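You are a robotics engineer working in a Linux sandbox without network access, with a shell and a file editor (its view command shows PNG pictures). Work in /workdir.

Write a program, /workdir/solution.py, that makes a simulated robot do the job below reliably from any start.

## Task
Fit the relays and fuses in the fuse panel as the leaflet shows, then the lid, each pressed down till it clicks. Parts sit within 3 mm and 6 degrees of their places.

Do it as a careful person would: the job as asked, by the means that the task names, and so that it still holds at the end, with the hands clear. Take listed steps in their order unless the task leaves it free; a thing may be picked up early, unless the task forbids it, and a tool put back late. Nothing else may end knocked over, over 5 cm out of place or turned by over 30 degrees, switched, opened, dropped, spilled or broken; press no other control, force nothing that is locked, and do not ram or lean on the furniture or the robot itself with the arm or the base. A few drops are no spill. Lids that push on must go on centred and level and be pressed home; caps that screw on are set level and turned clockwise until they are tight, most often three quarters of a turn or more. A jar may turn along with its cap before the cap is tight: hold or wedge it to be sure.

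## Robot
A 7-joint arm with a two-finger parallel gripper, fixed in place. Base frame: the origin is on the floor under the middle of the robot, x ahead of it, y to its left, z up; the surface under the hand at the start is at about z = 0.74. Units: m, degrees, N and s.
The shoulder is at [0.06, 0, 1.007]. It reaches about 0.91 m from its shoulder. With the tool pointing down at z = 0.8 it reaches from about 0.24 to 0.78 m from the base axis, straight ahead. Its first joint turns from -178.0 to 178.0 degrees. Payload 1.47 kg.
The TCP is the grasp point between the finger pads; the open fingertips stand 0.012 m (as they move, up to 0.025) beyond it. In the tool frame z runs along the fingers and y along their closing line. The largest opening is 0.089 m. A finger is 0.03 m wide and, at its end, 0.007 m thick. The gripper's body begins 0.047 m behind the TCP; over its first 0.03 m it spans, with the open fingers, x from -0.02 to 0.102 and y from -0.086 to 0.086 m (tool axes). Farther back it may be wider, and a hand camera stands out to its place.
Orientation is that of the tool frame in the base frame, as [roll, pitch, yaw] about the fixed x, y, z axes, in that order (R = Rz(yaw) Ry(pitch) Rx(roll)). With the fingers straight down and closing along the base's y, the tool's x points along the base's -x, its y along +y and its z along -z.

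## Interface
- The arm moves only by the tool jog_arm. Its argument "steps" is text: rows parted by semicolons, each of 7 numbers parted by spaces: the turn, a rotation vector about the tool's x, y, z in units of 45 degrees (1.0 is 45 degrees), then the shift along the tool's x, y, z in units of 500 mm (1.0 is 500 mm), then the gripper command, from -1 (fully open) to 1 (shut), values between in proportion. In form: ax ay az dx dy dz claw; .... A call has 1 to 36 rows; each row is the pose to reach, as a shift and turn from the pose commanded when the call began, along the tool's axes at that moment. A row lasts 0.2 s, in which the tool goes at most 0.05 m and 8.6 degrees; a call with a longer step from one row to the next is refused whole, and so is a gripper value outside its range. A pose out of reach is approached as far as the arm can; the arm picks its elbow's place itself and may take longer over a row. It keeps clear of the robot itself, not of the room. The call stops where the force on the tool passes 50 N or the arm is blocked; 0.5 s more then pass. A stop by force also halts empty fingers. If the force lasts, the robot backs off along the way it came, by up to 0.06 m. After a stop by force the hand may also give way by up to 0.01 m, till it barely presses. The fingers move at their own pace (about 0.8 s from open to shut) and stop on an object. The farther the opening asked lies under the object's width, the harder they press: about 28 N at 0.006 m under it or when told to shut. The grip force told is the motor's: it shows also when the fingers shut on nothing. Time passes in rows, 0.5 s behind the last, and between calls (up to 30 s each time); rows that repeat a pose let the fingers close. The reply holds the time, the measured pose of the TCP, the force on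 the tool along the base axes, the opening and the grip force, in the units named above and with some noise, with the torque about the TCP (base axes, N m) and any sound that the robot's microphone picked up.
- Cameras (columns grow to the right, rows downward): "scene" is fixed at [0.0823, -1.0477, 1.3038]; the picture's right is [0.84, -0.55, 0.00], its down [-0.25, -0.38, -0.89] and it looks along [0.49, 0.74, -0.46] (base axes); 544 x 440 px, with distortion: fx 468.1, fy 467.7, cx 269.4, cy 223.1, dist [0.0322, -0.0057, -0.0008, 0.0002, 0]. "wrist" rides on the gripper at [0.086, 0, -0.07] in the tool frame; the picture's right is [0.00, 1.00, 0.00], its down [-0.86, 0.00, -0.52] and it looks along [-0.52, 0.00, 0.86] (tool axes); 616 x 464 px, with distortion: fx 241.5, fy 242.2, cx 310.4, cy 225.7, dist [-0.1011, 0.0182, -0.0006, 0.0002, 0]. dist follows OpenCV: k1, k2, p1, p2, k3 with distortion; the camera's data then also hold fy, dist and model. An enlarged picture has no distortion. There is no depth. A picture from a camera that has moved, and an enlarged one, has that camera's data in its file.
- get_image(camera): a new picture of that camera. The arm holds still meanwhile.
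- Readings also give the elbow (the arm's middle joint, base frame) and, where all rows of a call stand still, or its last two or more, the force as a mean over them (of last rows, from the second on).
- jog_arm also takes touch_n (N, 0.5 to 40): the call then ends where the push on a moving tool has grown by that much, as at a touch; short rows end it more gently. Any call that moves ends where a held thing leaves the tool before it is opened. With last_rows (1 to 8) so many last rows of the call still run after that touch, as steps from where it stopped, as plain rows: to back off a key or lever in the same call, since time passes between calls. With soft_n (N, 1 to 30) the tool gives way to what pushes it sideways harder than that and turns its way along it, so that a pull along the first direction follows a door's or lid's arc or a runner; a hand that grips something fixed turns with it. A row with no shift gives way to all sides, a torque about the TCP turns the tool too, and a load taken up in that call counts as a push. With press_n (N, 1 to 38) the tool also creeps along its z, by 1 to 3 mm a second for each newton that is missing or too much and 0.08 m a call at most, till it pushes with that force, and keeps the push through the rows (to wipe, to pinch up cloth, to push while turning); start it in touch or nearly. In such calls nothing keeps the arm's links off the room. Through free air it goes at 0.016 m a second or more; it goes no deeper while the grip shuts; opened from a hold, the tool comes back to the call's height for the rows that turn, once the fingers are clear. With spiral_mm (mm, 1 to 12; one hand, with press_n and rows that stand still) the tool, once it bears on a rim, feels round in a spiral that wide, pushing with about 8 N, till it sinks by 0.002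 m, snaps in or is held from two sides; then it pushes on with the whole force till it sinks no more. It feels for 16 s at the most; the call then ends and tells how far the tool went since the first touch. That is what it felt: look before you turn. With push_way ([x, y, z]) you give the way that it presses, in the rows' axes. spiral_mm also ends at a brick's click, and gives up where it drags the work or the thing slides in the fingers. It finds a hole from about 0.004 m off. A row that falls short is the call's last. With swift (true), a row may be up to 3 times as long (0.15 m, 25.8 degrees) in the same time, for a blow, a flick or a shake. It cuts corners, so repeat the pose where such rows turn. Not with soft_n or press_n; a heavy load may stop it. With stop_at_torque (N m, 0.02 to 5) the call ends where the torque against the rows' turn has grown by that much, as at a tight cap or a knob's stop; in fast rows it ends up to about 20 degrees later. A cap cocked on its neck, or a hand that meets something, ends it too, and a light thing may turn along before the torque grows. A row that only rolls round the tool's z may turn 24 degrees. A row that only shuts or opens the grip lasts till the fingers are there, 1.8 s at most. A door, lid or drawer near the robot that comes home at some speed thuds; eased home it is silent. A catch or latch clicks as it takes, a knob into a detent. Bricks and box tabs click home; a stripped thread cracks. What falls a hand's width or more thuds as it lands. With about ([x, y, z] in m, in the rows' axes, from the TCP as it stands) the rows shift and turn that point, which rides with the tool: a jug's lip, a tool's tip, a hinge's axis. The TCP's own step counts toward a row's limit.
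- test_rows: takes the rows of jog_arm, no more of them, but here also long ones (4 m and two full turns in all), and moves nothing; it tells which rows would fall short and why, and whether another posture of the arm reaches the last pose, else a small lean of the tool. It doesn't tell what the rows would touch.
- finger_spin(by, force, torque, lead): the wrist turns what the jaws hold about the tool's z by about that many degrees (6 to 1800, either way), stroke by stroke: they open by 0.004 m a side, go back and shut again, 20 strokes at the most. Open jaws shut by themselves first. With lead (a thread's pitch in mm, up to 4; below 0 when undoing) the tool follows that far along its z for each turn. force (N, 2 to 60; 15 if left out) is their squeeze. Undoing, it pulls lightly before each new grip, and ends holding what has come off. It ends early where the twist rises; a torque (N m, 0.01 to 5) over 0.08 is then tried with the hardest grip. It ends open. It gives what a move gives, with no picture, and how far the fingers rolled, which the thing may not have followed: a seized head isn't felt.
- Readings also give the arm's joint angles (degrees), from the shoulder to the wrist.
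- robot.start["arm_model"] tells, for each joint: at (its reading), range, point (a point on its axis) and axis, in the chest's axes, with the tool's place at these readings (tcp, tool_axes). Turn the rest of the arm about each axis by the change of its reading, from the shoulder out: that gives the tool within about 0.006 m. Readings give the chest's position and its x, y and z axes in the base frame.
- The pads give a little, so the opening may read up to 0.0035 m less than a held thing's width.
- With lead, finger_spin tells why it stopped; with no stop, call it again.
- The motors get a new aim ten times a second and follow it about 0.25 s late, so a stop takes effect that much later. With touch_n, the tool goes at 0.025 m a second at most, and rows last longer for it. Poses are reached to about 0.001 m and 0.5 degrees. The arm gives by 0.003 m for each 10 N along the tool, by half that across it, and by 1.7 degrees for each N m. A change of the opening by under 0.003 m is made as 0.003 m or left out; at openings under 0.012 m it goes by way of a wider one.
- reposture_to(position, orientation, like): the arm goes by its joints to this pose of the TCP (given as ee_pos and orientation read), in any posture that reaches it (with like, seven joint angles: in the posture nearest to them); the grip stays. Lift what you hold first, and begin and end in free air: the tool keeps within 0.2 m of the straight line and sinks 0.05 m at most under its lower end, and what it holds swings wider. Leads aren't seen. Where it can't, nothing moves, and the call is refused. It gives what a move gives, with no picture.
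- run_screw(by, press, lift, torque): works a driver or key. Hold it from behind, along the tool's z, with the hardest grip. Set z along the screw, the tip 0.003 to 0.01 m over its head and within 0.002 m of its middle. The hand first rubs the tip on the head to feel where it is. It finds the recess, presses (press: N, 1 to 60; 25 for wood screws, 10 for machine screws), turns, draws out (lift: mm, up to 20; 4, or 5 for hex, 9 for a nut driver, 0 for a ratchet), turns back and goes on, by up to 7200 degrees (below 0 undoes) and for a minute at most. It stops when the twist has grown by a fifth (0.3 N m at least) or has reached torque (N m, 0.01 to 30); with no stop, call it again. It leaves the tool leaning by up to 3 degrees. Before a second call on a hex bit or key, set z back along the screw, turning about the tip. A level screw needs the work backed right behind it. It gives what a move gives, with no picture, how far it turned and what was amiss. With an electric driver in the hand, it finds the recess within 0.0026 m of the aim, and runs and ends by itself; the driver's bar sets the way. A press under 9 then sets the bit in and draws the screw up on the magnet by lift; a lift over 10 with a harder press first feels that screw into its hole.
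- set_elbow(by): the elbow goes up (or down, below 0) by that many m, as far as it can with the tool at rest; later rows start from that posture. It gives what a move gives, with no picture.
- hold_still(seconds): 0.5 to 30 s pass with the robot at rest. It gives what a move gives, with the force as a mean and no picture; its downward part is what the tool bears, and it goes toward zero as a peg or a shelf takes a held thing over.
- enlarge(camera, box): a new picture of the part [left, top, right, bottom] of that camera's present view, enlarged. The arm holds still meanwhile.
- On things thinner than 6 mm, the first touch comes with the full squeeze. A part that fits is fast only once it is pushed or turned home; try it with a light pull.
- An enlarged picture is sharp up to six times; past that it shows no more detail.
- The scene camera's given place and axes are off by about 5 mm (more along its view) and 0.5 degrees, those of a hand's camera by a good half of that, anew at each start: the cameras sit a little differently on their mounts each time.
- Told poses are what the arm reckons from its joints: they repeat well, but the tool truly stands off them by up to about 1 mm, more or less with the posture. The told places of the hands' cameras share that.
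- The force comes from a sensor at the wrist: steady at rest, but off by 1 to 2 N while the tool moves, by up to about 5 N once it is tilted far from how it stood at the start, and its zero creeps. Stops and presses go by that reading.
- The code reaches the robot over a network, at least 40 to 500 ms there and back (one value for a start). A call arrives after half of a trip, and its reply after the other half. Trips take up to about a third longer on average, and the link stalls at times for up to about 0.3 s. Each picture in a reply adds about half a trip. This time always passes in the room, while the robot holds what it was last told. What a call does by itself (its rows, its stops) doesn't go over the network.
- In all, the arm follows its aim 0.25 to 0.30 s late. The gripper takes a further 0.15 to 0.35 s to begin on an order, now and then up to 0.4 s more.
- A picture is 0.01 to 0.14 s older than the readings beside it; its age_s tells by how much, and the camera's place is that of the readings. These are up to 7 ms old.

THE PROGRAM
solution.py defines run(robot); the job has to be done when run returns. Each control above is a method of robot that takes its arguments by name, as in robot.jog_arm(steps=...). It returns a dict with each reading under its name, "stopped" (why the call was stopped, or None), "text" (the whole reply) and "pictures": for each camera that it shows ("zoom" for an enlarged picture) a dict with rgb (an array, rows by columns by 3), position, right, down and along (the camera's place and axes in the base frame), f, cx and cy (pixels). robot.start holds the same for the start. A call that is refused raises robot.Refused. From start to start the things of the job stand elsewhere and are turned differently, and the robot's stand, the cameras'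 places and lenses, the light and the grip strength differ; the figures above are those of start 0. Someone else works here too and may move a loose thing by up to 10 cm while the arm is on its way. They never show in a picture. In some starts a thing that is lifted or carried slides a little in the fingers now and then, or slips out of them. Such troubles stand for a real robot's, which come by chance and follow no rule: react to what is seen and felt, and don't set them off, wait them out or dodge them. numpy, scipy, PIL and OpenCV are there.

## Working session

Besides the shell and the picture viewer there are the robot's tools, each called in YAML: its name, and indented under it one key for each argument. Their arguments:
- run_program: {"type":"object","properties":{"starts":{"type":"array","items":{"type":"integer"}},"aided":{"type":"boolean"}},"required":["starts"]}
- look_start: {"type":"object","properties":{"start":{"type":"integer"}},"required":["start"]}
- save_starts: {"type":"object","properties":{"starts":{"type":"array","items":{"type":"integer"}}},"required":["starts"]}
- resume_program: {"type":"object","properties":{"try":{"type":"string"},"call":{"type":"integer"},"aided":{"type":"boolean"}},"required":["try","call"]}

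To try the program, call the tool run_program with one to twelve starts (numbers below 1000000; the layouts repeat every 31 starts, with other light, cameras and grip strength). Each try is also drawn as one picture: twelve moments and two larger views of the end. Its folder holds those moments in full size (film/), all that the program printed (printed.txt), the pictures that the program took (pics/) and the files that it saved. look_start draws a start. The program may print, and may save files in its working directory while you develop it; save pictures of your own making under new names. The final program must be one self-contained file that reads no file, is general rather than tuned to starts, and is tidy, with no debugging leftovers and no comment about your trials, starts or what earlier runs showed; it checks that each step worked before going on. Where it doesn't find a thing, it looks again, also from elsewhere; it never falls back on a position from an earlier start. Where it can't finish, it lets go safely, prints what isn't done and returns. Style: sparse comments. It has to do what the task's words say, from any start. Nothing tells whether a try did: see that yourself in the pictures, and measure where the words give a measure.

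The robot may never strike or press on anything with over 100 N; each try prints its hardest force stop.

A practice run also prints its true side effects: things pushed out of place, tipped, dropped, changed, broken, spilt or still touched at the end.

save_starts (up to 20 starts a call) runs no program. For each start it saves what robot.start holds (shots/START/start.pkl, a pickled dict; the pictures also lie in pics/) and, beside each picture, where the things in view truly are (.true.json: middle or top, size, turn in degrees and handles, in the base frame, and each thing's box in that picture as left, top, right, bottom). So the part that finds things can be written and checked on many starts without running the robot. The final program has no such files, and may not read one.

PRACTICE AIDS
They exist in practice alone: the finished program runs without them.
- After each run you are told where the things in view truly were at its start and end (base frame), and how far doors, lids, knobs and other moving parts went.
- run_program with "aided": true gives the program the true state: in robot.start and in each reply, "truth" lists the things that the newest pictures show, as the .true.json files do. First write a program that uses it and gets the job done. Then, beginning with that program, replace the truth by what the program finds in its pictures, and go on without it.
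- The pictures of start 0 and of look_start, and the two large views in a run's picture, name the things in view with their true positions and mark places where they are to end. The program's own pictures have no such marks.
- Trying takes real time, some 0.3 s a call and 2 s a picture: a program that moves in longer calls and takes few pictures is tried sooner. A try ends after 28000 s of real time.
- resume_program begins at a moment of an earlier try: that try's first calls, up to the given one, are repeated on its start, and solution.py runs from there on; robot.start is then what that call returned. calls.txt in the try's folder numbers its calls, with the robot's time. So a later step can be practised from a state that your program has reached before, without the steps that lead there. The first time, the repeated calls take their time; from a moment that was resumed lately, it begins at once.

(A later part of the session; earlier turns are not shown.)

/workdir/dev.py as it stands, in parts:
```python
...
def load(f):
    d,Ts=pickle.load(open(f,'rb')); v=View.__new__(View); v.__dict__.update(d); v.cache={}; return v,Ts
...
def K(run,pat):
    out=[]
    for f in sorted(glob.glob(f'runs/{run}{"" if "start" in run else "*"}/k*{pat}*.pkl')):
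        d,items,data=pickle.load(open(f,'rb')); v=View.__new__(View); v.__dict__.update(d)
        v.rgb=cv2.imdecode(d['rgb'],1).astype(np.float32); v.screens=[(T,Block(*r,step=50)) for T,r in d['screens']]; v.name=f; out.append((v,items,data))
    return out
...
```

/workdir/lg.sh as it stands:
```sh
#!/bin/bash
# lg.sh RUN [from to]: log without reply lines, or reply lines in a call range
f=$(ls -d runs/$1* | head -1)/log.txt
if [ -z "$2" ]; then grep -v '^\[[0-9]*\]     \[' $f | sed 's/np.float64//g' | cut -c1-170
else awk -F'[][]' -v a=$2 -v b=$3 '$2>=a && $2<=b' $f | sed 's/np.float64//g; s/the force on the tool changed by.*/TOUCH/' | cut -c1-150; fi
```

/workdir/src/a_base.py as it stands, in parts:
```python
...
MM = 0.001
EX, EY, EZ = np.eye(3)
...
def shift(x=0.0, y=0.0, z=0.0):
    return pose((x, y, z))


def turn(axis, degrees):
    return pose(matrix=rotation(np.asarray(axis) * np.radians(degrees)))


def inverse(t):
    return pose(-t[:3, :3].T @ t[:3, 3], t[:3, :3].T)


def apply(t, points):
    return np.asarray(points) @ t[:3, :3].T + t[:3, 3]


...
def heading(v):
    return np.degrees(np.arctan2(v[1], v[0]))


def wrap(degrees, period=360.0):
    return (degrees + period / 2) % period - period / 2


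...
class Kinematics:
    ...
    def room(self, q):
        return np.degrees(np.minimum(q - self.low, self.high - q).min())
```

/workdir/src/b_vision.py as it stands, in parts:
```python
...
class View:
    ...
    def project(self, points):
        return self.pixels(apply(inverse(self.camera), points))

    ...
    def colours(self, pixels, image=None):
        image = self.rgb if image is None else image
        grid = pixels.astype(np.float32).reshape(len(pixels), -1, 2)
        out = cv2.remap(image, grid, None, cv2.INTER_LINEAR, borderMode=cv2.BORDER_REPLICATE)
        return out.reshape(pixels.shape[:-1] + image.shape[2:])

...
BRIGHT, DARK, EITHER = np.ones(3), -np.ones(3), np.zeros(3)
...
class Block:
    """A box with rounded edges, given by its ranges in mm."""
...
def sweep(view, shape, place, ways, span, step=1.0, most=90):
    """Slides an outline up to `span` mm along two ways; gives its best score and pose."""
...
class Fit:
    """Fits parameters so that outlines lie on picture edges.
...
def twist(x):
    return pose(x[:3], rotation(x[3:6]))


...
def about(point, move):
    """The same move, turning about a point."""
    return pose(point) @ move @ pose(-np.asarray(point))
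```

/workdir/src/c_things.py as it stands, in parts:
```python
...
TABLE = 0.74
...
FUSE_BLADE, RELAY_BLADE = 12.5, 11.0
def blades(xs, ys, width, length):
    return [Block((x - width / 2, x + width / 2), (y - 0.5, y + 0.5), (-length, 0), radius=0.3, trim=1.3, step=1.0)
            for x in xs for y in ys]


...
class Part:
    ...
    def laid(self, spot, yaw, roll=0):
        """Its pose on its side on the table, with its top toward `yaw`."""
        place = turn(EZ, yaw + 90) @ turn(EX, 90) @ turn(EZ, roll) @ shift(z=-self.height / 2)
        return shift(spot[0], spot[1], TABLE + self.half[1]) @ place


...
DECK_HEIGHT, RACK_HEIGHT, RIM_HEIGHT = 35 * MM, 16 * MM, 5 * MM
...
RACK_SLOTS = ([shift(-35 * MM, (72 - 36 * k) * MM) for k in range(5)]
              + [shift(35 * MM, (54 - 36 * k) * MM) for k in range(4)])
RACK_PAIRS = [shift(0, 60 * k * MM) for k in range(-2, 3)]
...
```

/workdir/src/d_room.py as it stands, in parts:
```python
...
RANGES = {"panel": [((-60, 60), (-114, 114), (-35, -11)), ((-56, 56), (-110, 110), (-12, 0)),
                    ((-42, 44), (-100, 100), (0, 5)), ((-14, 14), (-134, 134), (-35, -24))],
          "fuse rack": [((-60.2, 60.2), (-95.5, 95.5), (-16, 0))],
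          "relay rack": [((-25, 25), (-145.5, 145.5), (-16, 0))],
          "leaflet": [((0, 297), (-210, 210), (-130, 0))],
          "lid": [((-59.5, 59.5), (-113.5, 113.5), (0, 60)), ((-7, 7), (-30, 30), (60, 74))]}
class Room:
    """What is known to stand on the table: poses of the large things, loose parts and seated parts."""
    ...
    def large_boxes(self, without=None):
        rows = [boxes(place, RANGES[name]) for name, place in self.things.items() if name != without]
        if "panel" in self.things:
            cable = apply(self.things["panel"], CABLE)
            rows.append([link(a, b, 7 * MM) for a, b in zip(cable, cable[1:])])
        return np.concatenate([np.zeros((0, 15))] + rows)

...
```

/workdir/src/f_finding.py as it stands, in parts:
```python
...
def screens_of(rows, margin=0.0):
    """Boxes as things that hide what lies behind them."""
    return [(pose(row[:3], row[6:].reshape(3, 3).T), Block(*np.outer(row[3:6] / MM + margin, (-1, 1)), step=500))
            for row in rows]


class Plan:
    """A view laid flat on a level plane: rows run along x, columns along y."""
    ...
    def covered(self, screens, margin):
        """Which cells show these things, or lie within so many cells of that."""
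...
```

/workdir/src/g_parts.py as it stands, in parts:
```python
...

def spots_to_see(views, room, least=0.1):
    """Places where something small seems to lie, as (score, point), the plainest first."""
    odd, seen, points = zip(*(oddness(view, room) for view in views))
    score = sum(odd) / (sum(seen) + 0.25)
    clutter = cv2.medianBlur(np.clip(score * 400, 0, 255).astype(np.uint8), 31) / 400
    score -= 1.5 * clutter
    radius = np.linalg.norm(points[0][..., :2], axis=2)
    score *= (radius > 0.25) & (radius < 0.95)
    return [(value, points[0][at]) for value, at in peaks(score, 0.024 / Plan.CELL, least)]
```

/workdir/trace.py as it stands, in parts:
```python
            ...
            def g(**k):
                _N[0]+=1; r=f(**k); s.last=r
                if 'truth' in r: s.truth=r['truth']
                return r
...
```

View /workdir/v/a.png

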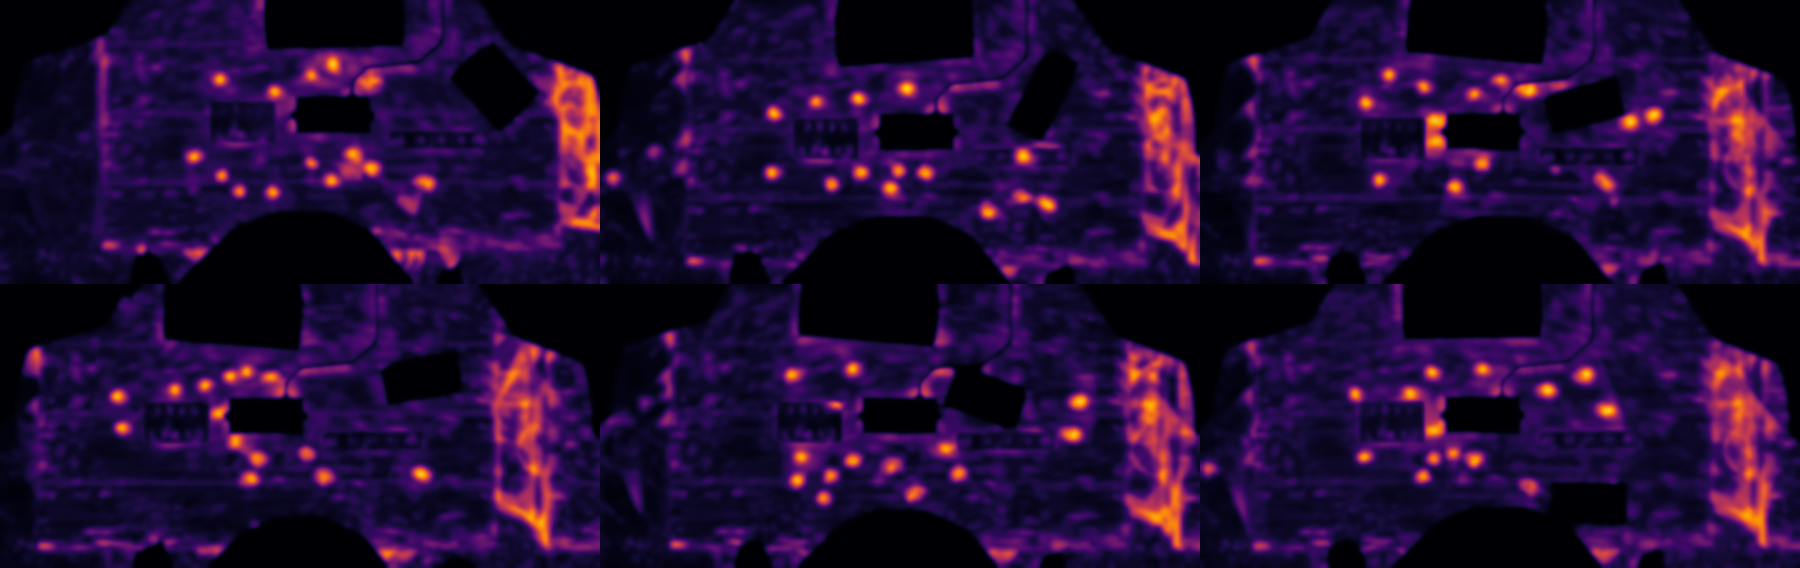

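```bash
cd /workdir && python3 - <<'E'
s=open('src/g_parts.py').read()
s=s.replace("np.uint8), 31) / 400\n    score -= 1.5 * clutter","np.uint8), 41) / 400\n    score -= 1.5 * clutter").replace('least=0.1)','least=0.07)')
s+='''

def rest_poses(part, spot, room):
    """The ways a part can rest near a spot, as (pose, how far to search in mm)."""
    level, rolls = TABLE, (0,) if part.fuse else (0, 90)
    found = []
    for name, seats in (("fuse rack", RACK_SLOTS), ("relay rack", RACK_PAIRS)):
        rack = room.things[name]
        if part.fuse == (name == "fuse rack"):
            found += [(rack @ seat, 3) for seat in seats if np.linalg.norm((rack @ seat)[:2, 3] - spot[:2]) < 0.03]
        (_, x), (_, y), _ = RANGES[name][0]
        if np.all(np.abs(apply(inverse(rack), spot)[:2]) < np.array([x, y]) * MM):
            level += RACK_HEIGHT
    found += [(shift(z=level - TABLE) @ part.laid(spot, yaw, roll), 15) for yaw in range(0, 360, 10) for roll in rolls]
    if not part.fuse:
        for yaw in range(0, 180, 10):
            base = shift(*spot[:2], level) @ turn(EZ, yaw)
            found += [(base @ shift(z=part.blade), 15), (base @ shift(z=part.height) @ turn(EX, 180), 15)]
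    return found


def fit_part(view, part, place, tilt=0.004):
    """Fits a part near a pose; `tilt` is how far it may be off level."""
    middle = apply(place, (0, 0, part.height / 2))
    spread = (0.002, 0.002, 0.0003 + 0.02 * tilt, tilt, tilt, 0.08)
    fit = Fit(lambda x: [(view, part.shape, about(middle, twist(x)) @ place)], spread, (2.0, 1.3, 0.8, 0.5, 0.4))
    return fit, about(middle, twist(fit.x)) @ place


def best_pose(view, part, poses, keep=4):
    guesses = [sweep(view, part.shape, place, (EX, EY), span, 1.5, 70) for place, span in poses]
    fits = [fit_part(view, part, place) for _, place in sorted(guesses, key=lambda g: -g[0])[:keep]]
    return max(fits, key=lambda f: f[0].evidence)


def colour_of(view, part):
    """The median colour of a part's body, and of what surrounds it."""
    ticks = np.linspace(-0.6, 0.6, 5)
    inner = np.array(list(itertools.product(ticks, ticks, ticks))) * (*part.half, part.height / 2)
    body = view.project(apply(part.place, inner + (0, 0, 0.55 * part.height)))
    ring = view.project([part.middle + apply(turn(EZ, a), 0.036 * EX) for a in range(0, 360, 6)])
    return np.median(view.colours(body), axis=0) + 2, np.median(view.colours(ring), axis=0) + 2
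'''
open('src/g_parts.py','w').write(s)
E
cat > t6.py <<'E'
from dev import *
import time
R=pickle.load(open('rooms14.pkl','rb')); rng=np.random.default_rng(0); rows=[]
for s in (2,7,8,21,23,24):
  M,things=R[s]; room=Room(); room.things=things
  ov=K(f'014_start{s}','over')[0][0]; ov.mount=M; p=Plan(ov,TABLE); kn=p.valid&~p.covered(screens_of(room.large_boxes()),3); white=np.exp(np.median(p.log[kn],axis=0))-8
  print('==',s,white)
  for v,_,d in K(f'014_start{s}','part'):
    t=d['truth']; v.mount=M
    if 'lid' in t['name']: continue
    v.screens+=screens_of(room.large_boxes(),-1)
    spot=np.array(t['centre'])+np.r_[rng.normal(0,.004,2),0]; t0=time.time(); res=[]
    for kind in ('white','flasher','plain'):
        part=Part('red' if kind=='plain' else kind,None)
        if kind=='plain': part.shape=[Block((-14, 14), (-4, 4), (0, 20), EITHER, 0.7),Block((-14.5, 14.5), (-4.6, 4.6), (19, 22), EITHER, 0.3, floor=False), *blades((-8, 8), (0,), 8, FUSE_BLADE)]
        f,part.place=best_pose(v,part,rest_poses(part,spot,room)); res.append((f,part))
    k=2 if 'fuse' in t['name'] else 1 if 'flasher' in t['name'] else 0
    f,part=res[k]; c=apply(part.place,(0,0,(part.height-part.blade)/2)); b,r=colour_of(v,part); w=b/white; w=w/w.mean()
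    hue=np.degrees(np.arctan2(3**.5*(w[1]-w[2]),2*w[0]-w[1]-w[2]))%360; sat=np.ptp(w)/w.max()
    roll=abs(part.place[2,0])>.7
    print(f"{t['name'][:8]:8} {time.time()-t0:.1f}s",' '.join(f"{g.support:.2f}/{g.evidence:3.0f}{'*' if i==k else ' '}" for i,(g,_) in enumerate(res)),'d',((c-t['centre'])*1e3).round(0),f"yaw {wrap(heading(part.place[:3,2])-t['yaw'],180):.0f} up {part.place[2,2]:.1f} roll {int(roll)} hue {hue:.0f} sat {sat:.2f} br {b.mean()/r.mean():.2f}")
E
python3 t6.py
```

```text
== 2 [122.16 119.35 108.93]
blue six 1.4s 0.41/  1  0.50/ 13  0.73/ 37* d [0. 0. 1.] yaw -1 up -0.0 roll 0 hue 226 sat 0.39 br 1.36
yellow t 1.5s 0.41/  2  0.35/-10  0.90/ 63* d [-1. -0.  0.] yaw 0 up -0.0 roll 0 hue 46 sat 0.59 br 1.29
green th 1.5s 0.48/ 13  0.45/ 10  0.96/ 81* d [-0.  0.  1.] yaw -0 up -0.0 roll 0 hue 133 sat 0.65 br 0.73
yellow t 1.4s 0.51/ 11  0.32/ -9  0.97/ 80* d [-0.  0.  1.] yaw 1 up -0.0 roll 0 hue 49 sat 0.89 br 1.43
black re 1.5s 0.88/ 92* 0.58/ 38  0.41/  1  d [ 0.  0. -0.] yaw 0 up 0.0 roll 0 hue 243 sat 0.03 br 0.40
black re 1.4s 0.98/ 83* 0.64/ 38  0.56/ 18  d [-1.  0. -0.] yaw 0 up -0.0 roll 0 hue 245 sat 0.06 br 0.59
purple r 1.5s 0.92/ 68* 0.69/ 44  0.62/ 25  d [-1.  0.  0.] yaw 0 up -0.0 roll 0 hue 263 sat 0.47 br 0.85
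flasher  1.6s 0.63/ 40  0.87/ 87* 0.55/ 19  d [-0.  0. -0.] yaw -2 up -0.0 roll 0 hue 234 sat 0.05 br 2.38
white re 1.5s 0.97/ 87* 0.58/ 26  0.47/  8  d [-0.  1. -0.] yaw 1 up -0.0 roll 0 hue 243 sat 0.01 br 1.59
orange f 1.5s 0.40/ -0  0.35/ -6  0.92/ 74* d [0. 0. 1.] yaw 0 up -0.0 roll 0 hue 25 sat 0.89 br 0.96
yellow t 1.5s 0.42/  4  0.42/  2  0.99/ 78* d [-1. -1.  1.] yaw 0 up -0.0 roll 0 hue 46 sat 0.58 br 1.20
red fift 1.5s 0.48/ 12  0.53/ 11  0.97/ 67* d [0. 1. 0.] yaw 0 up -0.0 roll 0 hue 0 sat 0.77 br 0.61
green th 1.6s 0.40/  0  0.46/  9  0.91/ 65* d [-0.  0.  1.] yaw 0 up 0.0 roll 0 hue 133 sat 0.48 br 0.72
orange f 1.4s 0.57/ 16  0.39/ -1  0.92/ 58* d [ 0. -0.  1.] yaw 0 up -0.0 roll 0 hue 18 sat 0.55 br 1.14
== 7 [116.75  93.75  76.65]
orange f 1.6s 0.29/-17  0.30/-18  0.93/ 69* d [-1. -0.  0.] yaw -0 up -0.0 roll 0 hue 18 sat 0.50 br 1.40
yellow t 1.5s 0.35/ -7  0.33/ -7  0.97/ 70* d [-1. -0.  1.] yaw -0 up -0.0 roll 0 hue 49 sat 0.76 br 1.26
yellow t 1.5s 0.50/ 11  0.35/ -7  0.92/ 59* d [-1. -0.  0.] yaw -0 up 0.0 roll 0 hue 48 sat 0.65 br 1.47
orange f 1.5s 0.37/ -5  0.29/-16  0.98/ 76* d [-1. -0.  1.] yaw 1 up -0.0 roll 0 hue 24 sat 0.86 br 1.31
black re 1.5s 0.60/ 32* 0.34/ -6  0.35/ -6  d [-1. -0. -0.] yaw 1 up -0.0 roll 1 hue 328 sat 0.03 br 0.41
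black re 1.5s 0.83/ 69* 0.61/ 38  0.50/ 13  d [-1. -1. -0.] yaw -1 up -0.0 roll 0 hue 297 sat 0.02 br 0.54
flasher  1.6s 0.45/  7  0.83/ 46* 0.60/ 25  d [-1. -0.  1.] yaw -83 up 1.0 roll 0 hue 224 sat 0.06 br 1.74
white re 1.5s 0.90/ 57* 0.46/  8  0.44/  4  d [-2.  1.  0.] yaw 0 up 0.0 roll 0 hue 216 sat 0.02 br 1.74
purple r 1.4s 0.88/ 61* 0.73/ 42  0.43/  3  d [-1.  1.  0.] yaw -1 up -0.0 roll 0 hue 264 sat 0.48 br 0.94
blue six 1.5s 0.31/-14  0.30/-16  0.95/ 73* d [-1. -1.  1.] yaw -0 up -0.0 roll 0 hue 222 sat 0.71 br 0.89
yellow t 1.5s 0.42/  2  0.39/ -2  0.95/ 67* d [-1. -1.  1.] yaw -0 up -0.0 roll 0 hue 48 sat 0.65 br 1.21
red fift 1.6s 0.40/  1  0.37/ -4  0.90/ 65* d [-1. -1.  1.] yaw 1 up -0.0 roll 0 hue 357 sat 0.43 br 1.22
green th 1.6s 0.44/  3  0.38/ -3  0.95/ 72* d [-0. -1.  0.] yaw -0 up -0.0 roll 0 hue 132 sat 0.63 br 0.70
green th 1.4s 0.50/  9  0.46/  6  0.96/ 62* d [-0. -0.  0.] yaw -0 up -0.0 roll 0 hue 132 sat 0.62 br 0.58
== 8 [124.02 110.93  99.13]
green th 1.5s 0.28/-15  0.34/ -6  0.93/ 65* d [0. 0. 1.] yaw 0 up -0.0 roll 0 hue 133 sat 0.63 br 0.71
orange f 1.4s 0.50/ 11  0.31/-12  0.88/ 54* d [-0. -0.  1.] yaw -0 up -0.0 roll 0 hue 16 sat 0.43 br 1.51
black re 1.4s 0.91/ 82* 0.59/ 33  0.39/ -1  d [ 1. -0.  0.] yaw 0 up -0.0 roll 0 hue 258 sat 0.05 br 0.54
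white re 1.4s 0.88/ 76* 0.31/-15  0.43/  5  d [ 1. -1. -0.] yaw -1 up -0.0 roll 0 hue 198 sat 0.02 br 1.87
black re 1.5s 0.88/ 92* 0.56/ 33  0.43/  5  d [ 0. -1. -0.] yaw -0 up -0.0 roll 0 hue 241 sat 0.05 br 0.37
purple r 1.5s 0.84/ 69* 0.38/ -2  0.38/ -3  d [ 0. -1. -0.] yaw -5 up 0.0 roll 0 hue 265 sat 0.55 br 0.90
flasher  1.5s 0.73/ 41  0.74/ 46* 0.36/ -5  d [ 1. -0.  0.] yaw -0 up -0.0 roll 0 hue 237 sat 0.06 br 1.57
blue six 1.5s 0.32/-12  0.43/  4  0.96/ 80* d [ 2. -0.  1.] yaw -1 up -0.0 roll 0 hue 219 sat 0.77 br 0.97
yellow t 1.4s 0.38/ -2  0.35/ -8  0.97/ 75* d [ 1. -0.  1.] yaw -0 up -0.0 roll 0 hue 49 sat 0.79 br 1.17
green th 1.5s 0.26/-21  0.30/-10  0.93/ 69* d [ 1. -0.  1.] yaw 1 up -0.0 roll 0 hue 132 sat 0.64 br 0.83
yellow t 1.5s 0.46/  7  0.39/ -1  0.92/ 60* d [ 1. -0.  1.] yaw -7 up 0.0 roll 0 hue 50 sat 0.90 br 1.38
red fift 1.4s 0.41/  1  0.51/ 10  1.00/ 66* d [ 1. -1.  1.] yaw -0 up -0.0 roll 0 hue 1 sat 0.75 br 0.85
yellow t 1.5s 0.41/  1  0.37/ -4  0.96/ 73* d [ 0. -1.  1.] yaw -0 up -0.0 roll 0 hue 47 sat 0.60 br 1.27
orange f 1.4s 0.55/ 14  0.30/-14  1.00/ 66* d [ 1. -0.  1.] yaw -0 up 0.0 roll 0 hue 23 sat 0.79 br 0.91
== 21 [145.35 137.78 122.69]
white re 1.5s 0.94/ 71* 0.34/-12  0.49/ 11  d [-0.  0. -0.] yaw -0 up -0.0 roll 0 hue 223 sat 0.03 br 1.97
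black re 1.5s 0.90/ 76* 0.56/ 24  0.49/ 12  d [-1. -0.  0.] yaw 0 up -0.0 roll 0 hue 246 sat 0.04 br 0.65
flasher  1.5s 0.68/ 53  0.76/ 71* 0.43/  4  d [-1. -0.  0.] yaw -1 up -0.0 roll 0 hue 225 sat 0.21 br 1.28
purple r 1.5s 0.95/ 71* 0.66/ 37  0.61/ 23  d [ 1.  0. -0.] yaw 0 up 0.0 roll 0 hue 266 sat 0.49 br 0.82
blue six 1.4s 0.60/ 21  0.45/  6  0.78/ 40* d [ 1. -0. -1.] yaw -3 up 0.0 roll 0 hue 221 sat 0.71 br 1.04
yellow t 1.4s 0.62/ 20  0.38/ -2  0.99/ 65* d [-1. -1.  1.] yaw 0 up 0.0 roll 0 hue 48 sat 0.71 br 1.15
orange f 1.5s 0.39/ -2  0.40/ -0  0.85/ 60* d [ 0. -0.  1.] yaw -1 up -0.0 roll 0 hue 29 sat 0.86 br 1.00
green th 1.6s 0.44/  7  0.40/  0  0.97/ 80* d [-0. -1.  1.] yaw -0 up -0.0 roll 0 hue 135 sat 0.64 br 0.85
red fift 1.6s 0.39/ -2  0.51/ 13  0.97/ 81* d [-1. -0.  1.] yaw 0 up -0.0 roll 0 hue 359 sat 0.75 br 0.86
yellow t 1.7s 0.47/  9  0.36/ -7  0.97/ 75* d [-0. -1.  1.] yaw 0 up -0.0 roll 0 hue 51 sat 0.67 br 1.19
orange f 1.5s 0.43/  4  0.39/ -1  0.94/ 69* d [ 0. -0.  0.] yaw 0 up -0.0 roll 0 hue 27 sat 0.88 br 1.14
black re 1.7s 0.84/ 67* 0.62/ 37  0.49/ 11  d [-1. -1. -0.] yaw -0 up 0.0 roll 0 hue 246 sat 0.04 br 0.73
yellow t 1.6s 0.46/  8  0.44/  5  0.99/ 76* d [-0. -1.  1.] yaw -0 up -0.0 roll 0 hue 50 sat 0.79 br 1.17
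green th 1.6s 0.40/  0  0.44/  4  0.93/ 69* d [-0. -0.  0.] yaw 0 up -0.0 roll 0 hue 139 sat 0.62 br 0.64
== 23 [123.97 118.36 102.03]
yellow t 1.5s 0.34/ -9  0.39/ -2  0.99/ 78* d [ 1. -1.  1.] yaw 0 up -0.0 roll 0 hue 50 sat 0.87 br 1.33
white re 1.6s 0.95/ 87* 0.37/ -5  0.39/ -1  d [-1.  0.  0.] yaw -1 up 0.0 roll 0 hue 228 sat 0.03 br 1.90
flasher  1.6s 0.62/ 37  0.82/ 78* 0.39/ -2  d [-2.  1. -0.] yaw -1 up -0.0 roll 0 hue 218 sat 0.17 br 1.47
orange f 1.6s 0.47/  9  0.30/-14  0.97/ 73* d [-0.  0.  0.] yaw -0 up -0.0 roll 0 hue 20 sat 0.63 br 1.09
black re 1.6s 0.90/ 65* 0.60/ 28  0.43/  4  d [ 0.  0. -0.] yaw -0 up -0.0 roll 0 hue 288 sat 0.03 br 0.58
black re 1.5s 0.91/ 65* 0.54/ 20  0.53/ 15  d [-0. -2. -0.] yaw 0 up -0.0 roll 0 hue 305 sat 0.02 br 0.34
purple r 1.5s 0.89/ 82* 0.59/ 32  0.48/ 10  d [-0. -2. -0.] yaw -0 up -0.0 roll 0 hue 267 sat 0.54 br 0.79
blue six 1.5s 0.32/-14  0.34/ -9  0.95/ 73* d [ 0. -1.  0.] yaw -1 up -0.0 roll 0 hue 220 sat 0.77 br 0.88
green th 1.6s 0.37/ -4  0.37/ -3  0.99/ 79* d [-0.  1.  1.] yaw -1 up -0.0 roll 0 hue 133 sat 0.56 br 0.65
red fift 1.6s 0.39/ -2  0.47/ 10  0.99/ 77* d [-1.  0.  1.] yaw -0 up -0.0 roll 0 hue 0 sat 0.59 br 0.81
green th 1.5s 0.35/ -6  0.32/-11  0.47/  8* d [-4.  9. -1.] yaw 90 up 0.0 roll 0 hue 38 sat 0.35 br 1.36
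yellow t 1.5s 0.46/  7  0.29/-14  0.93/ 60* d [0. 1. 1.] yaw -0 up -0.0 roll 0 hue 49 sat 0.71 br 1.15
orange f 1.5s 0.44/  6  0.33/-11  0.98/ 74* d [-1.  0.  1.] yaw -1 up 0.0 roll 0 hue 20 sat 0.55 br 1.19
yellow t 1.6s 0.44/  6  0.37/ -5  0.93/ 62* d [-1. -1.  1.] yaw -0 up -0.0 roll 0 hue 48 sat 0.58 br 1.22
== 24 [102.88  93.33  82.45]
orange f 1.6s 0.36/ -6  0.39/ -1  0.88/ 59* d [3. 2. 1.] yaw 0 up -0.0 roll 0 hue 26 sat 0.88 br 0.98
white re 1.6s 0.93/ 68* 0.40/ -0  0.38/ -2  d [ 2. -1.  0.] yaw 0 up -0.0 roll 0 hue 226 sat 0.02 br 1.92
black re 1.6s 0.91/ 88* 0.57/ 31  0.45/  7  d [ 4.  1. -0.] yaw 0 up -0.0 roll 0 hue 273 sat 0.02 br 0.47
black re 1.6s 0.88/ 79* 0.53/ 23  0.52/ 16  d [ 3.  2. -0.] yaw 0 up -0.0 roll 0 hue 254 sat 0.05 br 0.50
purple r 1.6s 0.89/ 74* 0.61/ 31  0.42/  3  d [ 3. -0.  0.] yaw -0 up -0.0 roll 0 hue 264 sat 0.53 br 1.05
flasher  1.6s 0.56/ 27  0.70/ 56* 0.43/  4  d [ 1. -1.  0.] yaw -2 up -0.0 roll 0 hue 52 sat 0.02 br 0.98
blue six 1.6s 0.53/ 12  0.37/ -4  0.87/ 52* d [2. 1. 0.] yaw 1 up 0.0 roll 0 hue 224 sat 0.54 br 1.06
yellow t 1.5s 0.39/ -1  0.40/ -0  0.99/ 66* d [2. 2. 1.] yaw 0 up -0.0 roll 0 hue 49 sat 0.83 br 1.26
green th 1.6s 0.45/  6  0.38/ -3  0.79/ 45* d [3. 2. 1.] yaw 1 up -0.0 roll 0 hue 138 sat 0.28 br 1.21
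yellow t 1.8s 0.40/  0  0.18/-18  0.93/ 74* d [2. 3. 1.] yaw 1 up -0.0 roll 0 hue 50 sat 0.91 br 1.40
red fift 1.7s 0.40/ -0  0.34/ -9  0.85/ 58* d [1. 1. 1.] yaw 1 up -0.0 roll 0 hue 358 sat 0.53 br 0.92
green th 1.6s 0.38/ -2  0.43/  3  0.94/ 80* d [2. 4. 1.] yaw 0 up -0.0 roll 0 hue 133 sat 0.62 br 0.70
yellow t 1.6s 0.37/ -5  0.27/-15  0.92/ 66* d [3. 3. 1.] yaw 0 up -0.0 roll 0 hue 50 sat 0.93 br 1.35
orange f 1.5s 0.45/  6  0.38/ -2  0.80/ 44* d [2. 2. 1.] yaw 1 up -0.0 roll 0 hue 24 sat 0.85 br 0.91
```

```bash
cd /workdir
./lg.sh 010 | head -90
```

```text
[2] travel 30 drift 42.7 [-52.2 -22.4  42.6 155.9  28.1  34.  -22.7]
[5] [56, -2]
[7] travel 2 drift 0.363 [-12.3 -18.9  -0.1 159.    0.7  29.9  -2.5]
[9] look yellow 0.928 62.8 [415.17 -76.61 744.71] [  0.13   0.07 -15.12   0.21] [63, 53, 47, 32, 30]
[9] postures 1
[13] travel 30 drift 20.5 [   3.   -22.9  -15.8  164.3  -43.9   21.9 -116.7]
[17] took yellow 0.0289 [-0.48  0.26 -0.07  0.25 -0.1   0.12]
[20] travel 19 drift 18.7 [   8.3   26.8  -12.6  116.9   76.9   77.6 -142.7]
[22] inspect [((0.45), 4), ((0.88), 40), ((0.91), 42), ((0.87), 39)] [-0.26 -0.1  -5.31  0.42  0.1   0.  ]
[22] refit [1.29 0.42 1.15 0.   0.   0.13] 0.989 189
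[22] aim miss [ 1.76  0.19 -0.13  0.41 -0.13 -0.32]
[26] inspect [((0.97), 47), ((0.86), 38), ((0.79), 32), ((0.88), 39)] [-0.05  0.16 -0.24  0.81  0.17  0.08]
[26] refit [ 0.08  0.03  0.24  0.    0.   -0.01] 0.996 192
[26] aim miss [0.12 0.28 1.86 0.82 0.32 0.32]
[31] enter 0 [-0.36 -0.55  9.5   0.02  0.02 -0.34]
[33] inspect [((0.94), 44), ((0.93), 44), ((0.92), 43), ((0.81), 34)] [ 0.06 -0.41 -0.32 -0.6   0.04 -0.05]
[33] refit [-0.32 -0.06  0.13  0.    0.   -0.03] 0.996 186
[33] aim miss [ 0.08 -0.04 -1.25 -0.58  0.06 -0.36]
[36] enter 1 [ 0.12 -0.13 -1.23 -0.18 -0.22  0.09]
[40] travel 34 drift 41 [ 59.9  24.3 -41.  111.1  19.9  51.9  99.2]
[43] look yellow 0.78 32.7 [548.52 204.89 767.59] [-0.14  0.32  0.32 -0.93] [26, 22, 21, 13, 13]
[46] travel 2 drift 0.377 [ 22.9  18.5  -0.2 112.3  -0.1  49.1 113.2]
[51] took yellow 0.0289 [ 0.69 -0.58 -0.41  0.4   0.1   0.25]
[54] travel 11 drift 9.78 [  5.3  15.6  -9.8 112.7   2.8  51.9  84.5]
[56] inspect [((0.78), 37), ((0.83), 42), ((0.81), 40), ((0.55), 16)] [ 0.08 -0.6  -0.64  0.4   0.17  0.21]
[56] refit [-0.11  0.35 -0.15  0.    0.   -0.02] 0.985 257
[56] aim miss [-0.04 -0.81  7.51  0.3   0.17  0.59]
[61] enter 0 [ 0.12  0.64 11.52 -0.   -0.23  0.09]
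[63] inspect [((0.86), 45), ((0.85), 44), ((0.88), 48), ((0.77), 38)] [-0.03 -0.08 -0.13  0.27  0.    0.09]
[63] refit [ 0.11  0.5  -0.07  0.    0.   -0.02] 0.983 275
[63] aim miss [ 0.16  0.47  0.7   0.27 -0.23  0.18]
[68] enter 1 [-0.27  0.07 11.11 -0.13  0.07  0.18]
[74] enter 2 [ 0.33  1.11 11.2   0.27 -0.13 -0.32]
[80] enter 3 [-0.09 -0.95  8.92 -0.33 -0.23  0.18]
[81] press 10 [-1.57 -0.96  4.22 -0.33  0.07  0.08]
[82] press 20 [-2.33 -1.32  2.62 -0.43  0.17  0.18]
[83] press 30 [-2.23 -1.32  2.52 -0.43  0.17  0.08]
[84] press 38 [-2.28 -1.04 -4.79 -0.13  0.07 -0.02]
[88] travel 4 drift 9.22 [ -3.5  19.1  -6.8 111.   20.7  54.8  67.4]
[90] seat [-0.8   0.18  1.67  1.11 -0.08  0.02] 0.536
[92] travel 16 drift 22.3 [-31.2   8.1 -22.2 130.2   7.4  32.2 -11. ]
[94] [52, 27, -5, -5]
[96] travel 2 drift 22.8 [-31.2   7.1 -22.7 131.4   7.1  32.3 -11.2]
[98] look purple 0.913 73.7 [ 357.91 -402.01  753.27] [-0.08 -0.04 -4.97 -0.73] [54, 43, 39, 31, 28, 26, 23, 18, 13, 5]
[98] postures 2
[102] travel 25 drift 33.3 [-21.6   5.4 -32.  137.8  34.3  19.4 127.3]
[107] took purple 0.0279 [-0.6   0.16 -0.   -0.02 -0.2   0.2 ]
[112] travel 46 drift 46 [ -45.7   47.7   54.8  112.1   42.8   46.8 -124.3]
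[115] inspect [((0.85), 38), ((0.85), 39), ((0.86), 39), ((0.86), 39)] [-0.27  1.36 -4.04  0.77  0.01  0.03]
[115] refit [-0.11 -0.08 -0.86  0.    0.   -0.04] 0.992 146
[115] aim miss [-0.32  1.52  2.34  0.87 -0.03 -0.08]
[120] inspect [((0.88), 41), ((0.89), 41), ((0.88), 41), ((0.89), 41)] [ 0.07 -0.24 -0.66  0.19  0.02  0.05]
[120] refit [0.31 0.12 0.09 0.   0.   0.01] 0.992 146
[120] aim miss [ 0.54 -0.09  1.34  0.46 -0.17 -0.06]
[125] stood [-0.65  0.16  9.03 -0.24 -0.27  0.32]
[129] travel 35 drift 26.5 [ 45.5  27.6 -26.5 102.   14.7  53.4 102.9]
[131] look purple 0.92 47.7 [584.33 220.   780.4 ] [-0.29  0.09  1.73 -0.85] [48, 44, 42, 26, 25]
[133] travel 2 drift 0.795 [ 23.5  25.2  -0.8 102.3   0.4  52.2 112.4]
[138] took purple 0.0279 [ 0.2  -0.17 -0.48 -0.4   0.   -0.19]
[141] travel 15 drift 10.8 [ -5.2  27.6 -10.8  95.3   6.1  57.7  72.3]
[143] inspect [((0.85), 43), ((0.91), 51), ((0.79), 38), ((0.84), 42)] [ 0.06  0.08 -0.47  2.68  0.42  0.21]
[143] refit [ 0.26  0.65 -0.02  0.    0.    0.  ] 0.99 412
[143] aim miss [-0.2   1.7   7.56  2.78  0.62  0.17]
[148] inspect [((0.8), 39), ((0.54), 13), ((0.77), 36), ((0.77), 35)] [-0.02 -0.12 -0.06 -0.17  0.08  0.12]
[148] refit [ 0.11  0.72  0.25  0.    0.   -0.  ] 0.965 395
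[148] aim miss [-1.14  0.19  1.96 -0.19  0.1  -0.19]
[151] enter 0 [-0.37 -0.26  7.56 -0.19  0.2  -0.1 ]
[153] inspect [((0.75), 34), ((0.76), 34), ((0.74), 33), ((0.76), 34)] [-0.   -0.11 -0.13  0.02 -0.01  0.03]
[153] refit [ 0.26  0.52 -0.    0.    0.   -0.01] 0.957 349
[153] aim miss [-0.09 -0.31  0.09 -0.17  0.09 -0.16]
[158] enter 1 [ 0.01 -0.54  7.98  0.23 -0.21 -0.15]
[164] enter 2 [-0.42  1.61  9.48  0.13  0.49 -0.08]
[170] enter 3 [-0.65 -0.54  6.97  0.23 -0.11 -0.05]
[171] press 10 [-1.34 -0.78  3.97  0.33 -0.11 -0.05]
[172] press 20 [-1.62 -0.82  2.67  0.43  0.19 -0.07]
[173] press 30 [-1.68 -0.86  2.56  0.53  0.29 -0.17]
[174] press 38 [-2.05 -0.72 -2.93  0.43  0.39 -0.37]
[178] travel 3 drift 9.35 [-14.5  33.1  -6.4  89.   19.2  65.   60.7]
[180] seat [-0.24  0.54  3.96 -0.48 -0.16  0.03] 0.515
[180] {'name': 'black relay', 'centre': [0.441, -0.176, 0.754], 'size': [0.028, 0.028, 0.038], 'yaw': -94.0, 'tilt': 90, 'foot_top_z': [0.74, 0.768]}
[182] travel 13 drift 6.76 [-18.3  -7.6  -6.8 148.   -0.5  29.6  -3.3]
[184] [38, 29, -3, -5]
[186] travel 2 drift 6.56 [-18.2  -8.1  -6.6 148.6  -0.9  29.5  -2.1]
[188] look black 0.879 70.1 [ 438.24 -171.83  753.68] [ 0.15 -0.13 -5.19 -0.32] [44, 33, 26, 26, 24, 22, 13, 13, 10, 8]
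[188] postures 1
[191] travel 18 drift 4.04 [-11.3  -2.7  -4.  141.3 -35.1  42.3 -74.4]
[195] took black 0.0279 [ 0.1  -0.83 -0.52  0.04 -0.1   0.09]
[198] travel 16 drift 6.86 [ -13.5   32.9   15.7  109.7   69.2   65.7 -137. ]
[200] inspect [((0.91), 43), ((0.93), 45), ((0.88), 40), ((0.93), 45)] [-0.25  1.08 -3.05  0.88  0.06  0.04]
[200] refit [-0.32 -0.11  0.07  0.    0.    0.  ] 0.992 144
```

```bash
cd /workdir && ./lg.sh 011 0 200 | head -70; cat ex5.py
```

```text
[1]     [ 630.9 -143.3  816.4] F [ 0.9  0.  -1.3] w 0.0279
[2]     [ 630.8 -143.4  816.4] F [0.7 1.9 1.8] w 0.0279
[3]     [ 630.7 -143.3  816.3] F [1.5 1.2 2.8] w 0.0279
[4]     [ 630.7 -143.3  816. ] F [0.9 1.3 4.2] w 0.0279
[5]     [ 630.8 -143.2  815.5] F [0.5 1.4 5.3] w 0.0279
[6]     [ 630.8 -143.2  815.5] F [0.  1.5 6.2] w 0.0279
[7]     [ 630.9 -143.1  814.5] F [-0.2  1.5  6.5] w 0.0279
[8]     [ 630.9 -143.1  814.4] F [-1.   1.8  7.9] w 0.0279
[9]     [ 630.9 -143.2  813.6] F [0.7 1.1 7.5] w 0.0279
[10]     [ 630.9 -143.2  813.6] F [0.1 1.2 8.6] w 0.0279
[11]     [ 630.9 -143.2  813.5] F [-0.7  1.4 10.2] w 0.0279
[12]     [ 631.  -143.2  813.1] F [-1.3  1.6 11.5] w 0.0279
[13]     [ 630.8 -143.2  812.7] F [-0.1  1.9 11.8] w 0.0279
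[14]     [ 630.9 -143.2  812.7] F [-1.   1.3 12.7] w 0.0279
[15]     [ 630.8 -143.2  812.7] F [-1.1  2.1 14.1] w 0.0279
[16]     [ 630.8 -143.2  812.4] F [-0.6  1.7 14.8] w 0.0279
[17]     [ 630.8 -143.1  812.2] F [-2.   1.3 16.6] w 0.0279
[18]     [ 630.8 -142.9  811.9] F [-2.2  2.1 18. ] w 0.0279
[19]     [ 630.9 -142.9  811.6] F [-2.8  2.5 19.4] w 0.0279
[20]     [ 630.8 -142.9  811.5] F [-1.5  1.7 18.9] w 0.0279
[21]     [ 631.1 -142.9  809.8] F [-1.   0.9 17.7] w 0.0279
[22]     [ 630.8 -142.9  808.4] F [ 1.3  0.9 17.3] w 0.0279 heard: snap
[23]     [ 630.6 -142.9  808.3] F [ 0.2  0.7 -0. ] w 0.036
[24]     [ 627.3 -141.3  855.2] F [-0.2  0.3 -0.3] w 0.036
[24] SETTLE
[25]     [ 627.6 -138.9  855. ] F [-0.1  0.3 -0.3] w 0.036
[26]     [ 627.6 -139.1  854.9] F [-0.1  0.3 -0.2] w 0.036
[27]     [ 627.6 -139.1  854.9] F [-0.1  0.4 -0.3] w 0.036
[28]     [ 627.6 -139.1  854.9] F [-0.2  0.3 -0.2] w 0.036
[29]     [ 627.1 -137.5  854.9] F [-0.2  0.4 -0.4] w 0.036
[30]     [ 627.1 -137.7  854.9] F [-0.3  0.3 -0.3] w 0.036
[31]     [ 627.1 -137.7  854.9] F [-0.3  0.4 -0.3] w 0.036
[32]     [ 627.1 -137.7  854.9] F [-0.2  0.4 -0.4] w 0.036
[33]     [ 627.6 -139.3  854.8] F [-0.3  0.4 -0.4] w 0.036
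[34]     [ 627.6 -139.1  854.7] F [-0.2  0.3 -0.5] w 0.036
[35]     [ 627.6 -139.1  854.7] F [-0.3  0.3 -0.5] w 0.036
[36]     [ 627.6 -139.1  854.7] F [-0.3  0.3 -0.5] w 0.036
[37]     [ 627.6 -139.1  854.7] F [-0.3  0.3 -0.5] w 0.036
[38]     [ 627.6 -139.1  854.7] F [-0.3  0.3 -0.5] w 0.036
[39]     [ 627.6 -139.1  854.7] F [-0.3  0.3 -0.5] w 0.036
[40]     [ 627.2 -141.4  855. ] F [-0.3  0.3 -0.6] w 0.036
[41]     [ 627.  -137.8  855.4] F [-0.1  0.3 -0.5] w 0.036
[41] ERR 1 1 [ 0.4 -0.1 -0.4 -0.7  0.6  0.1  0.4  0.7 -0.6 -0.1  0.2  0.5 -0.5  0.5 -0.5  0.2  0.8]
[42]     [ 627.7 -136.7  855.1] F [-0.2  0.1 -0.5] w 0.036
[43]     [ 627.7 -136.7  855.1] F [-0.2  0.2 -0.5] w 0.036
[44]     [ 626.7 -136.   855. ] F [-0.2  0.2 -0.4] w 0.036
[45]     [ 627.4 -135.3  854.8] F [-0.1  0.2 -0.4] w 0.036
[46]     [ 627.4 -135.3  854.9] F [-0.2  0.2 -0.4] w 0.036
[47]     [ 627.4 -135.3  854.9] F [-0.2  0.2 -0.4] w 0.036
[48]     [ 627.4 -135.3  854.9] F [-0.1  0.2 -0.4] w 0.036
[49]     [ 627.4 -135.3  854.9] F [-0.2  0.2 -0.4] w 0.036
[50]     [ 627.4 -135.4  854.9] F [-0.2  0.2 -0.4] w 0.036
[51]     [ 626.9 -136.2  855.1] F [-0.2  0.3 -0.4] w 0.036
[52]     [ 627.7 -136.8  854.9] F [-0.3  0.3 -0.4] w 0.036
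[53]     [ 627.7 -136.7  854.9] F [-0.3  0.3 -0.4] w 0.036
[54]     [ 626.8 -136.3  855.3] F [-0.3  0.3 -0.3] w 0.036
[55]     [ 627.6 -136.9  855.1] F [-0.3  0.4 -0.3] w 0.036
[56]     [ 627.4 -135.3  855.2] F [-0.4  0.3 -0.3] w 0.036
[57]     [ 627.4 -139.3  855.4] F [-0.4  0.5 -0.3] w 0.036
[58]     [ 627.3 -135.3  855.3] F [-0.4  0.4 -0.3] w 0.036
[58] ERR 1 4 [-0.9 -1.2 -0.8 -0.4 -0.7 -1.  -0.7 -0.4 -0.2 -0.7 -1.  -0.6 -1.2 -0.8 -0.2 -1.2 -0.2]
[59]     [ 629.9 -135.9  855.4] F [-0.3  0.4 -0.4] w 0.036
[60]     [ 629.8 -135.8  855.4] F [-0.4  0.4 -0.3] w 0.036
[61]     [ 629.8 -135.8  855.4] F [-0.5  0.4 -0.4] w 0.036
[62]     [ 629.8 -135.9  855.4] F [-0.4  0.4 -0.3] w 0.036
[63]     [ 630.3 -136.5  855.1] F [-0.3  0.4 -0.2] w 0.036
[64]     [ 630.3 -136.4  855.3] F [-0.3  0.4 -0.2] w 0.036
[65]     [ 630.3 -136.4  855.2] F [-0.4  0.3 -0.2] w 0.036
[66]     [ 630.3 -136.4  855.2] F [-0.4  0.3 -0.3] w 0.036
[67]     [ 629.6 -135.6  855.5] F [-0.3  0.5 -0.3] w 0.036
M0=twist(np.r_[np.array([2.65,2.72,-1.0])*MM,np.radians([-.2,-.03,-.55])])
def run(robot):
    robot=counted(robot); room=Room(); a=Arm(robot,room); a.mount=M0
    room.panel=pose((0.5801,-0.1015,0.775))@turn(EZ,-0.257)@shift(.023)
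    room.fuse_rack=room.panel@shift(-.020,.270,-.019); room.relay_rack=room.panel@shift(-.074,-.320,-.019)
    c=np.array([.706,-.524,.74]); a.travel(aimed(c+[0,0,.06],.25,-37,35)); v=a.zoom(c+[0,0,.04],.15)
    g=sorted((sweep(v,LID,pose(c)@turn(EZ,y+t),[EX,EY],6) for y in (-114,-24) for t in (-2,0,2)),key=lambda g:-g[0]); trace([int(s) for s,_ in g]); lid=g[0][1]
    f=Fit(lambda x:[(v,LID,lid@slide(x))],[.002,.002,.03,.001]); lid=lid@slide(f.x); trace('lid',show(lid),f.support); keep('lid',v,('LID',lid)); room.lid=lid
    obst=room.boxes(lid); G=None
    for lean in range(0,61,5):
        for k,span in ((90,.014),(-90,.014),(0,.06),(180,.06)):
            g=centred_grip(apply(lid,(0,0,.06)),heading(lid[:3,0])+k,lean,span,span+.02)
            if G is None and a.posture(g.tool,obst) is not None and a.posture(shift(z=.11)@g.tool,obst) is not None: G=g; trace('grip',lean,k)
    a.grip(G.opening); a.travel(shift(z=.005)@G.tool,lid); a.feel((0,0,-.009)); a.rise(.002); a.grip(max(G.span-.008,0)); H=inverse(a.tool)@lid
    v=a.look(); keep('lidgrip',v,('LID',a.tool@H))
    room.lid=None; a.load=H,LID_RANGES; a.rise(.02,.005); a.pause()
    seat=max((room.panel@turn(EZ,k) for k in (0,180)),key=lambda s:(s@inverse(H))[:3,2]@[1,1,0])
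    a.travel(seat@shift(z=.045)@inverse(H)); v=a.look(); keep('lidhover',v,('LID',a.tool@H),('PANEL',room.panel))
    tool=a.tool; f=Fit(lambda x:[(v,LID,tool@H@shift(z=.06)@twist(x)@shift(z=-.06))],[.002,.002,.001,.02,.02,.02]); trace('lidfit',show(twist(f.x)),f.support,f.error*1e3); H=H@shift(z=.06)@twist(f.x)@shift(z=-.06); keep('lidfit',v,('LID',tool@H))
    v=a.zoom((a.tool@H)[:3,3],.12); keep('lidzoom',v,('LID',tool@H))
    a.descend(seat@shift(z=.006)@inverse(H))
    for d in [(0,0),(1,0),(2,0),(3,0),(-1,0),(-2,0),(-3,0),(0,1),(0,2),(0,3),(0,-1),(0,-2),(0,-3),(0,0)]:
        a.settle(seat@shift(d[0]*MM,d[1]*MM,.003)@inverse(H)); a.feel((0,0,-.02),3); trace('probe',d,show(inverse(seat)@a.tool@H)); a.move(shift(z=.003-(inverse(seat)@a.tool@H)[2,3])@a.tool,.005)
```

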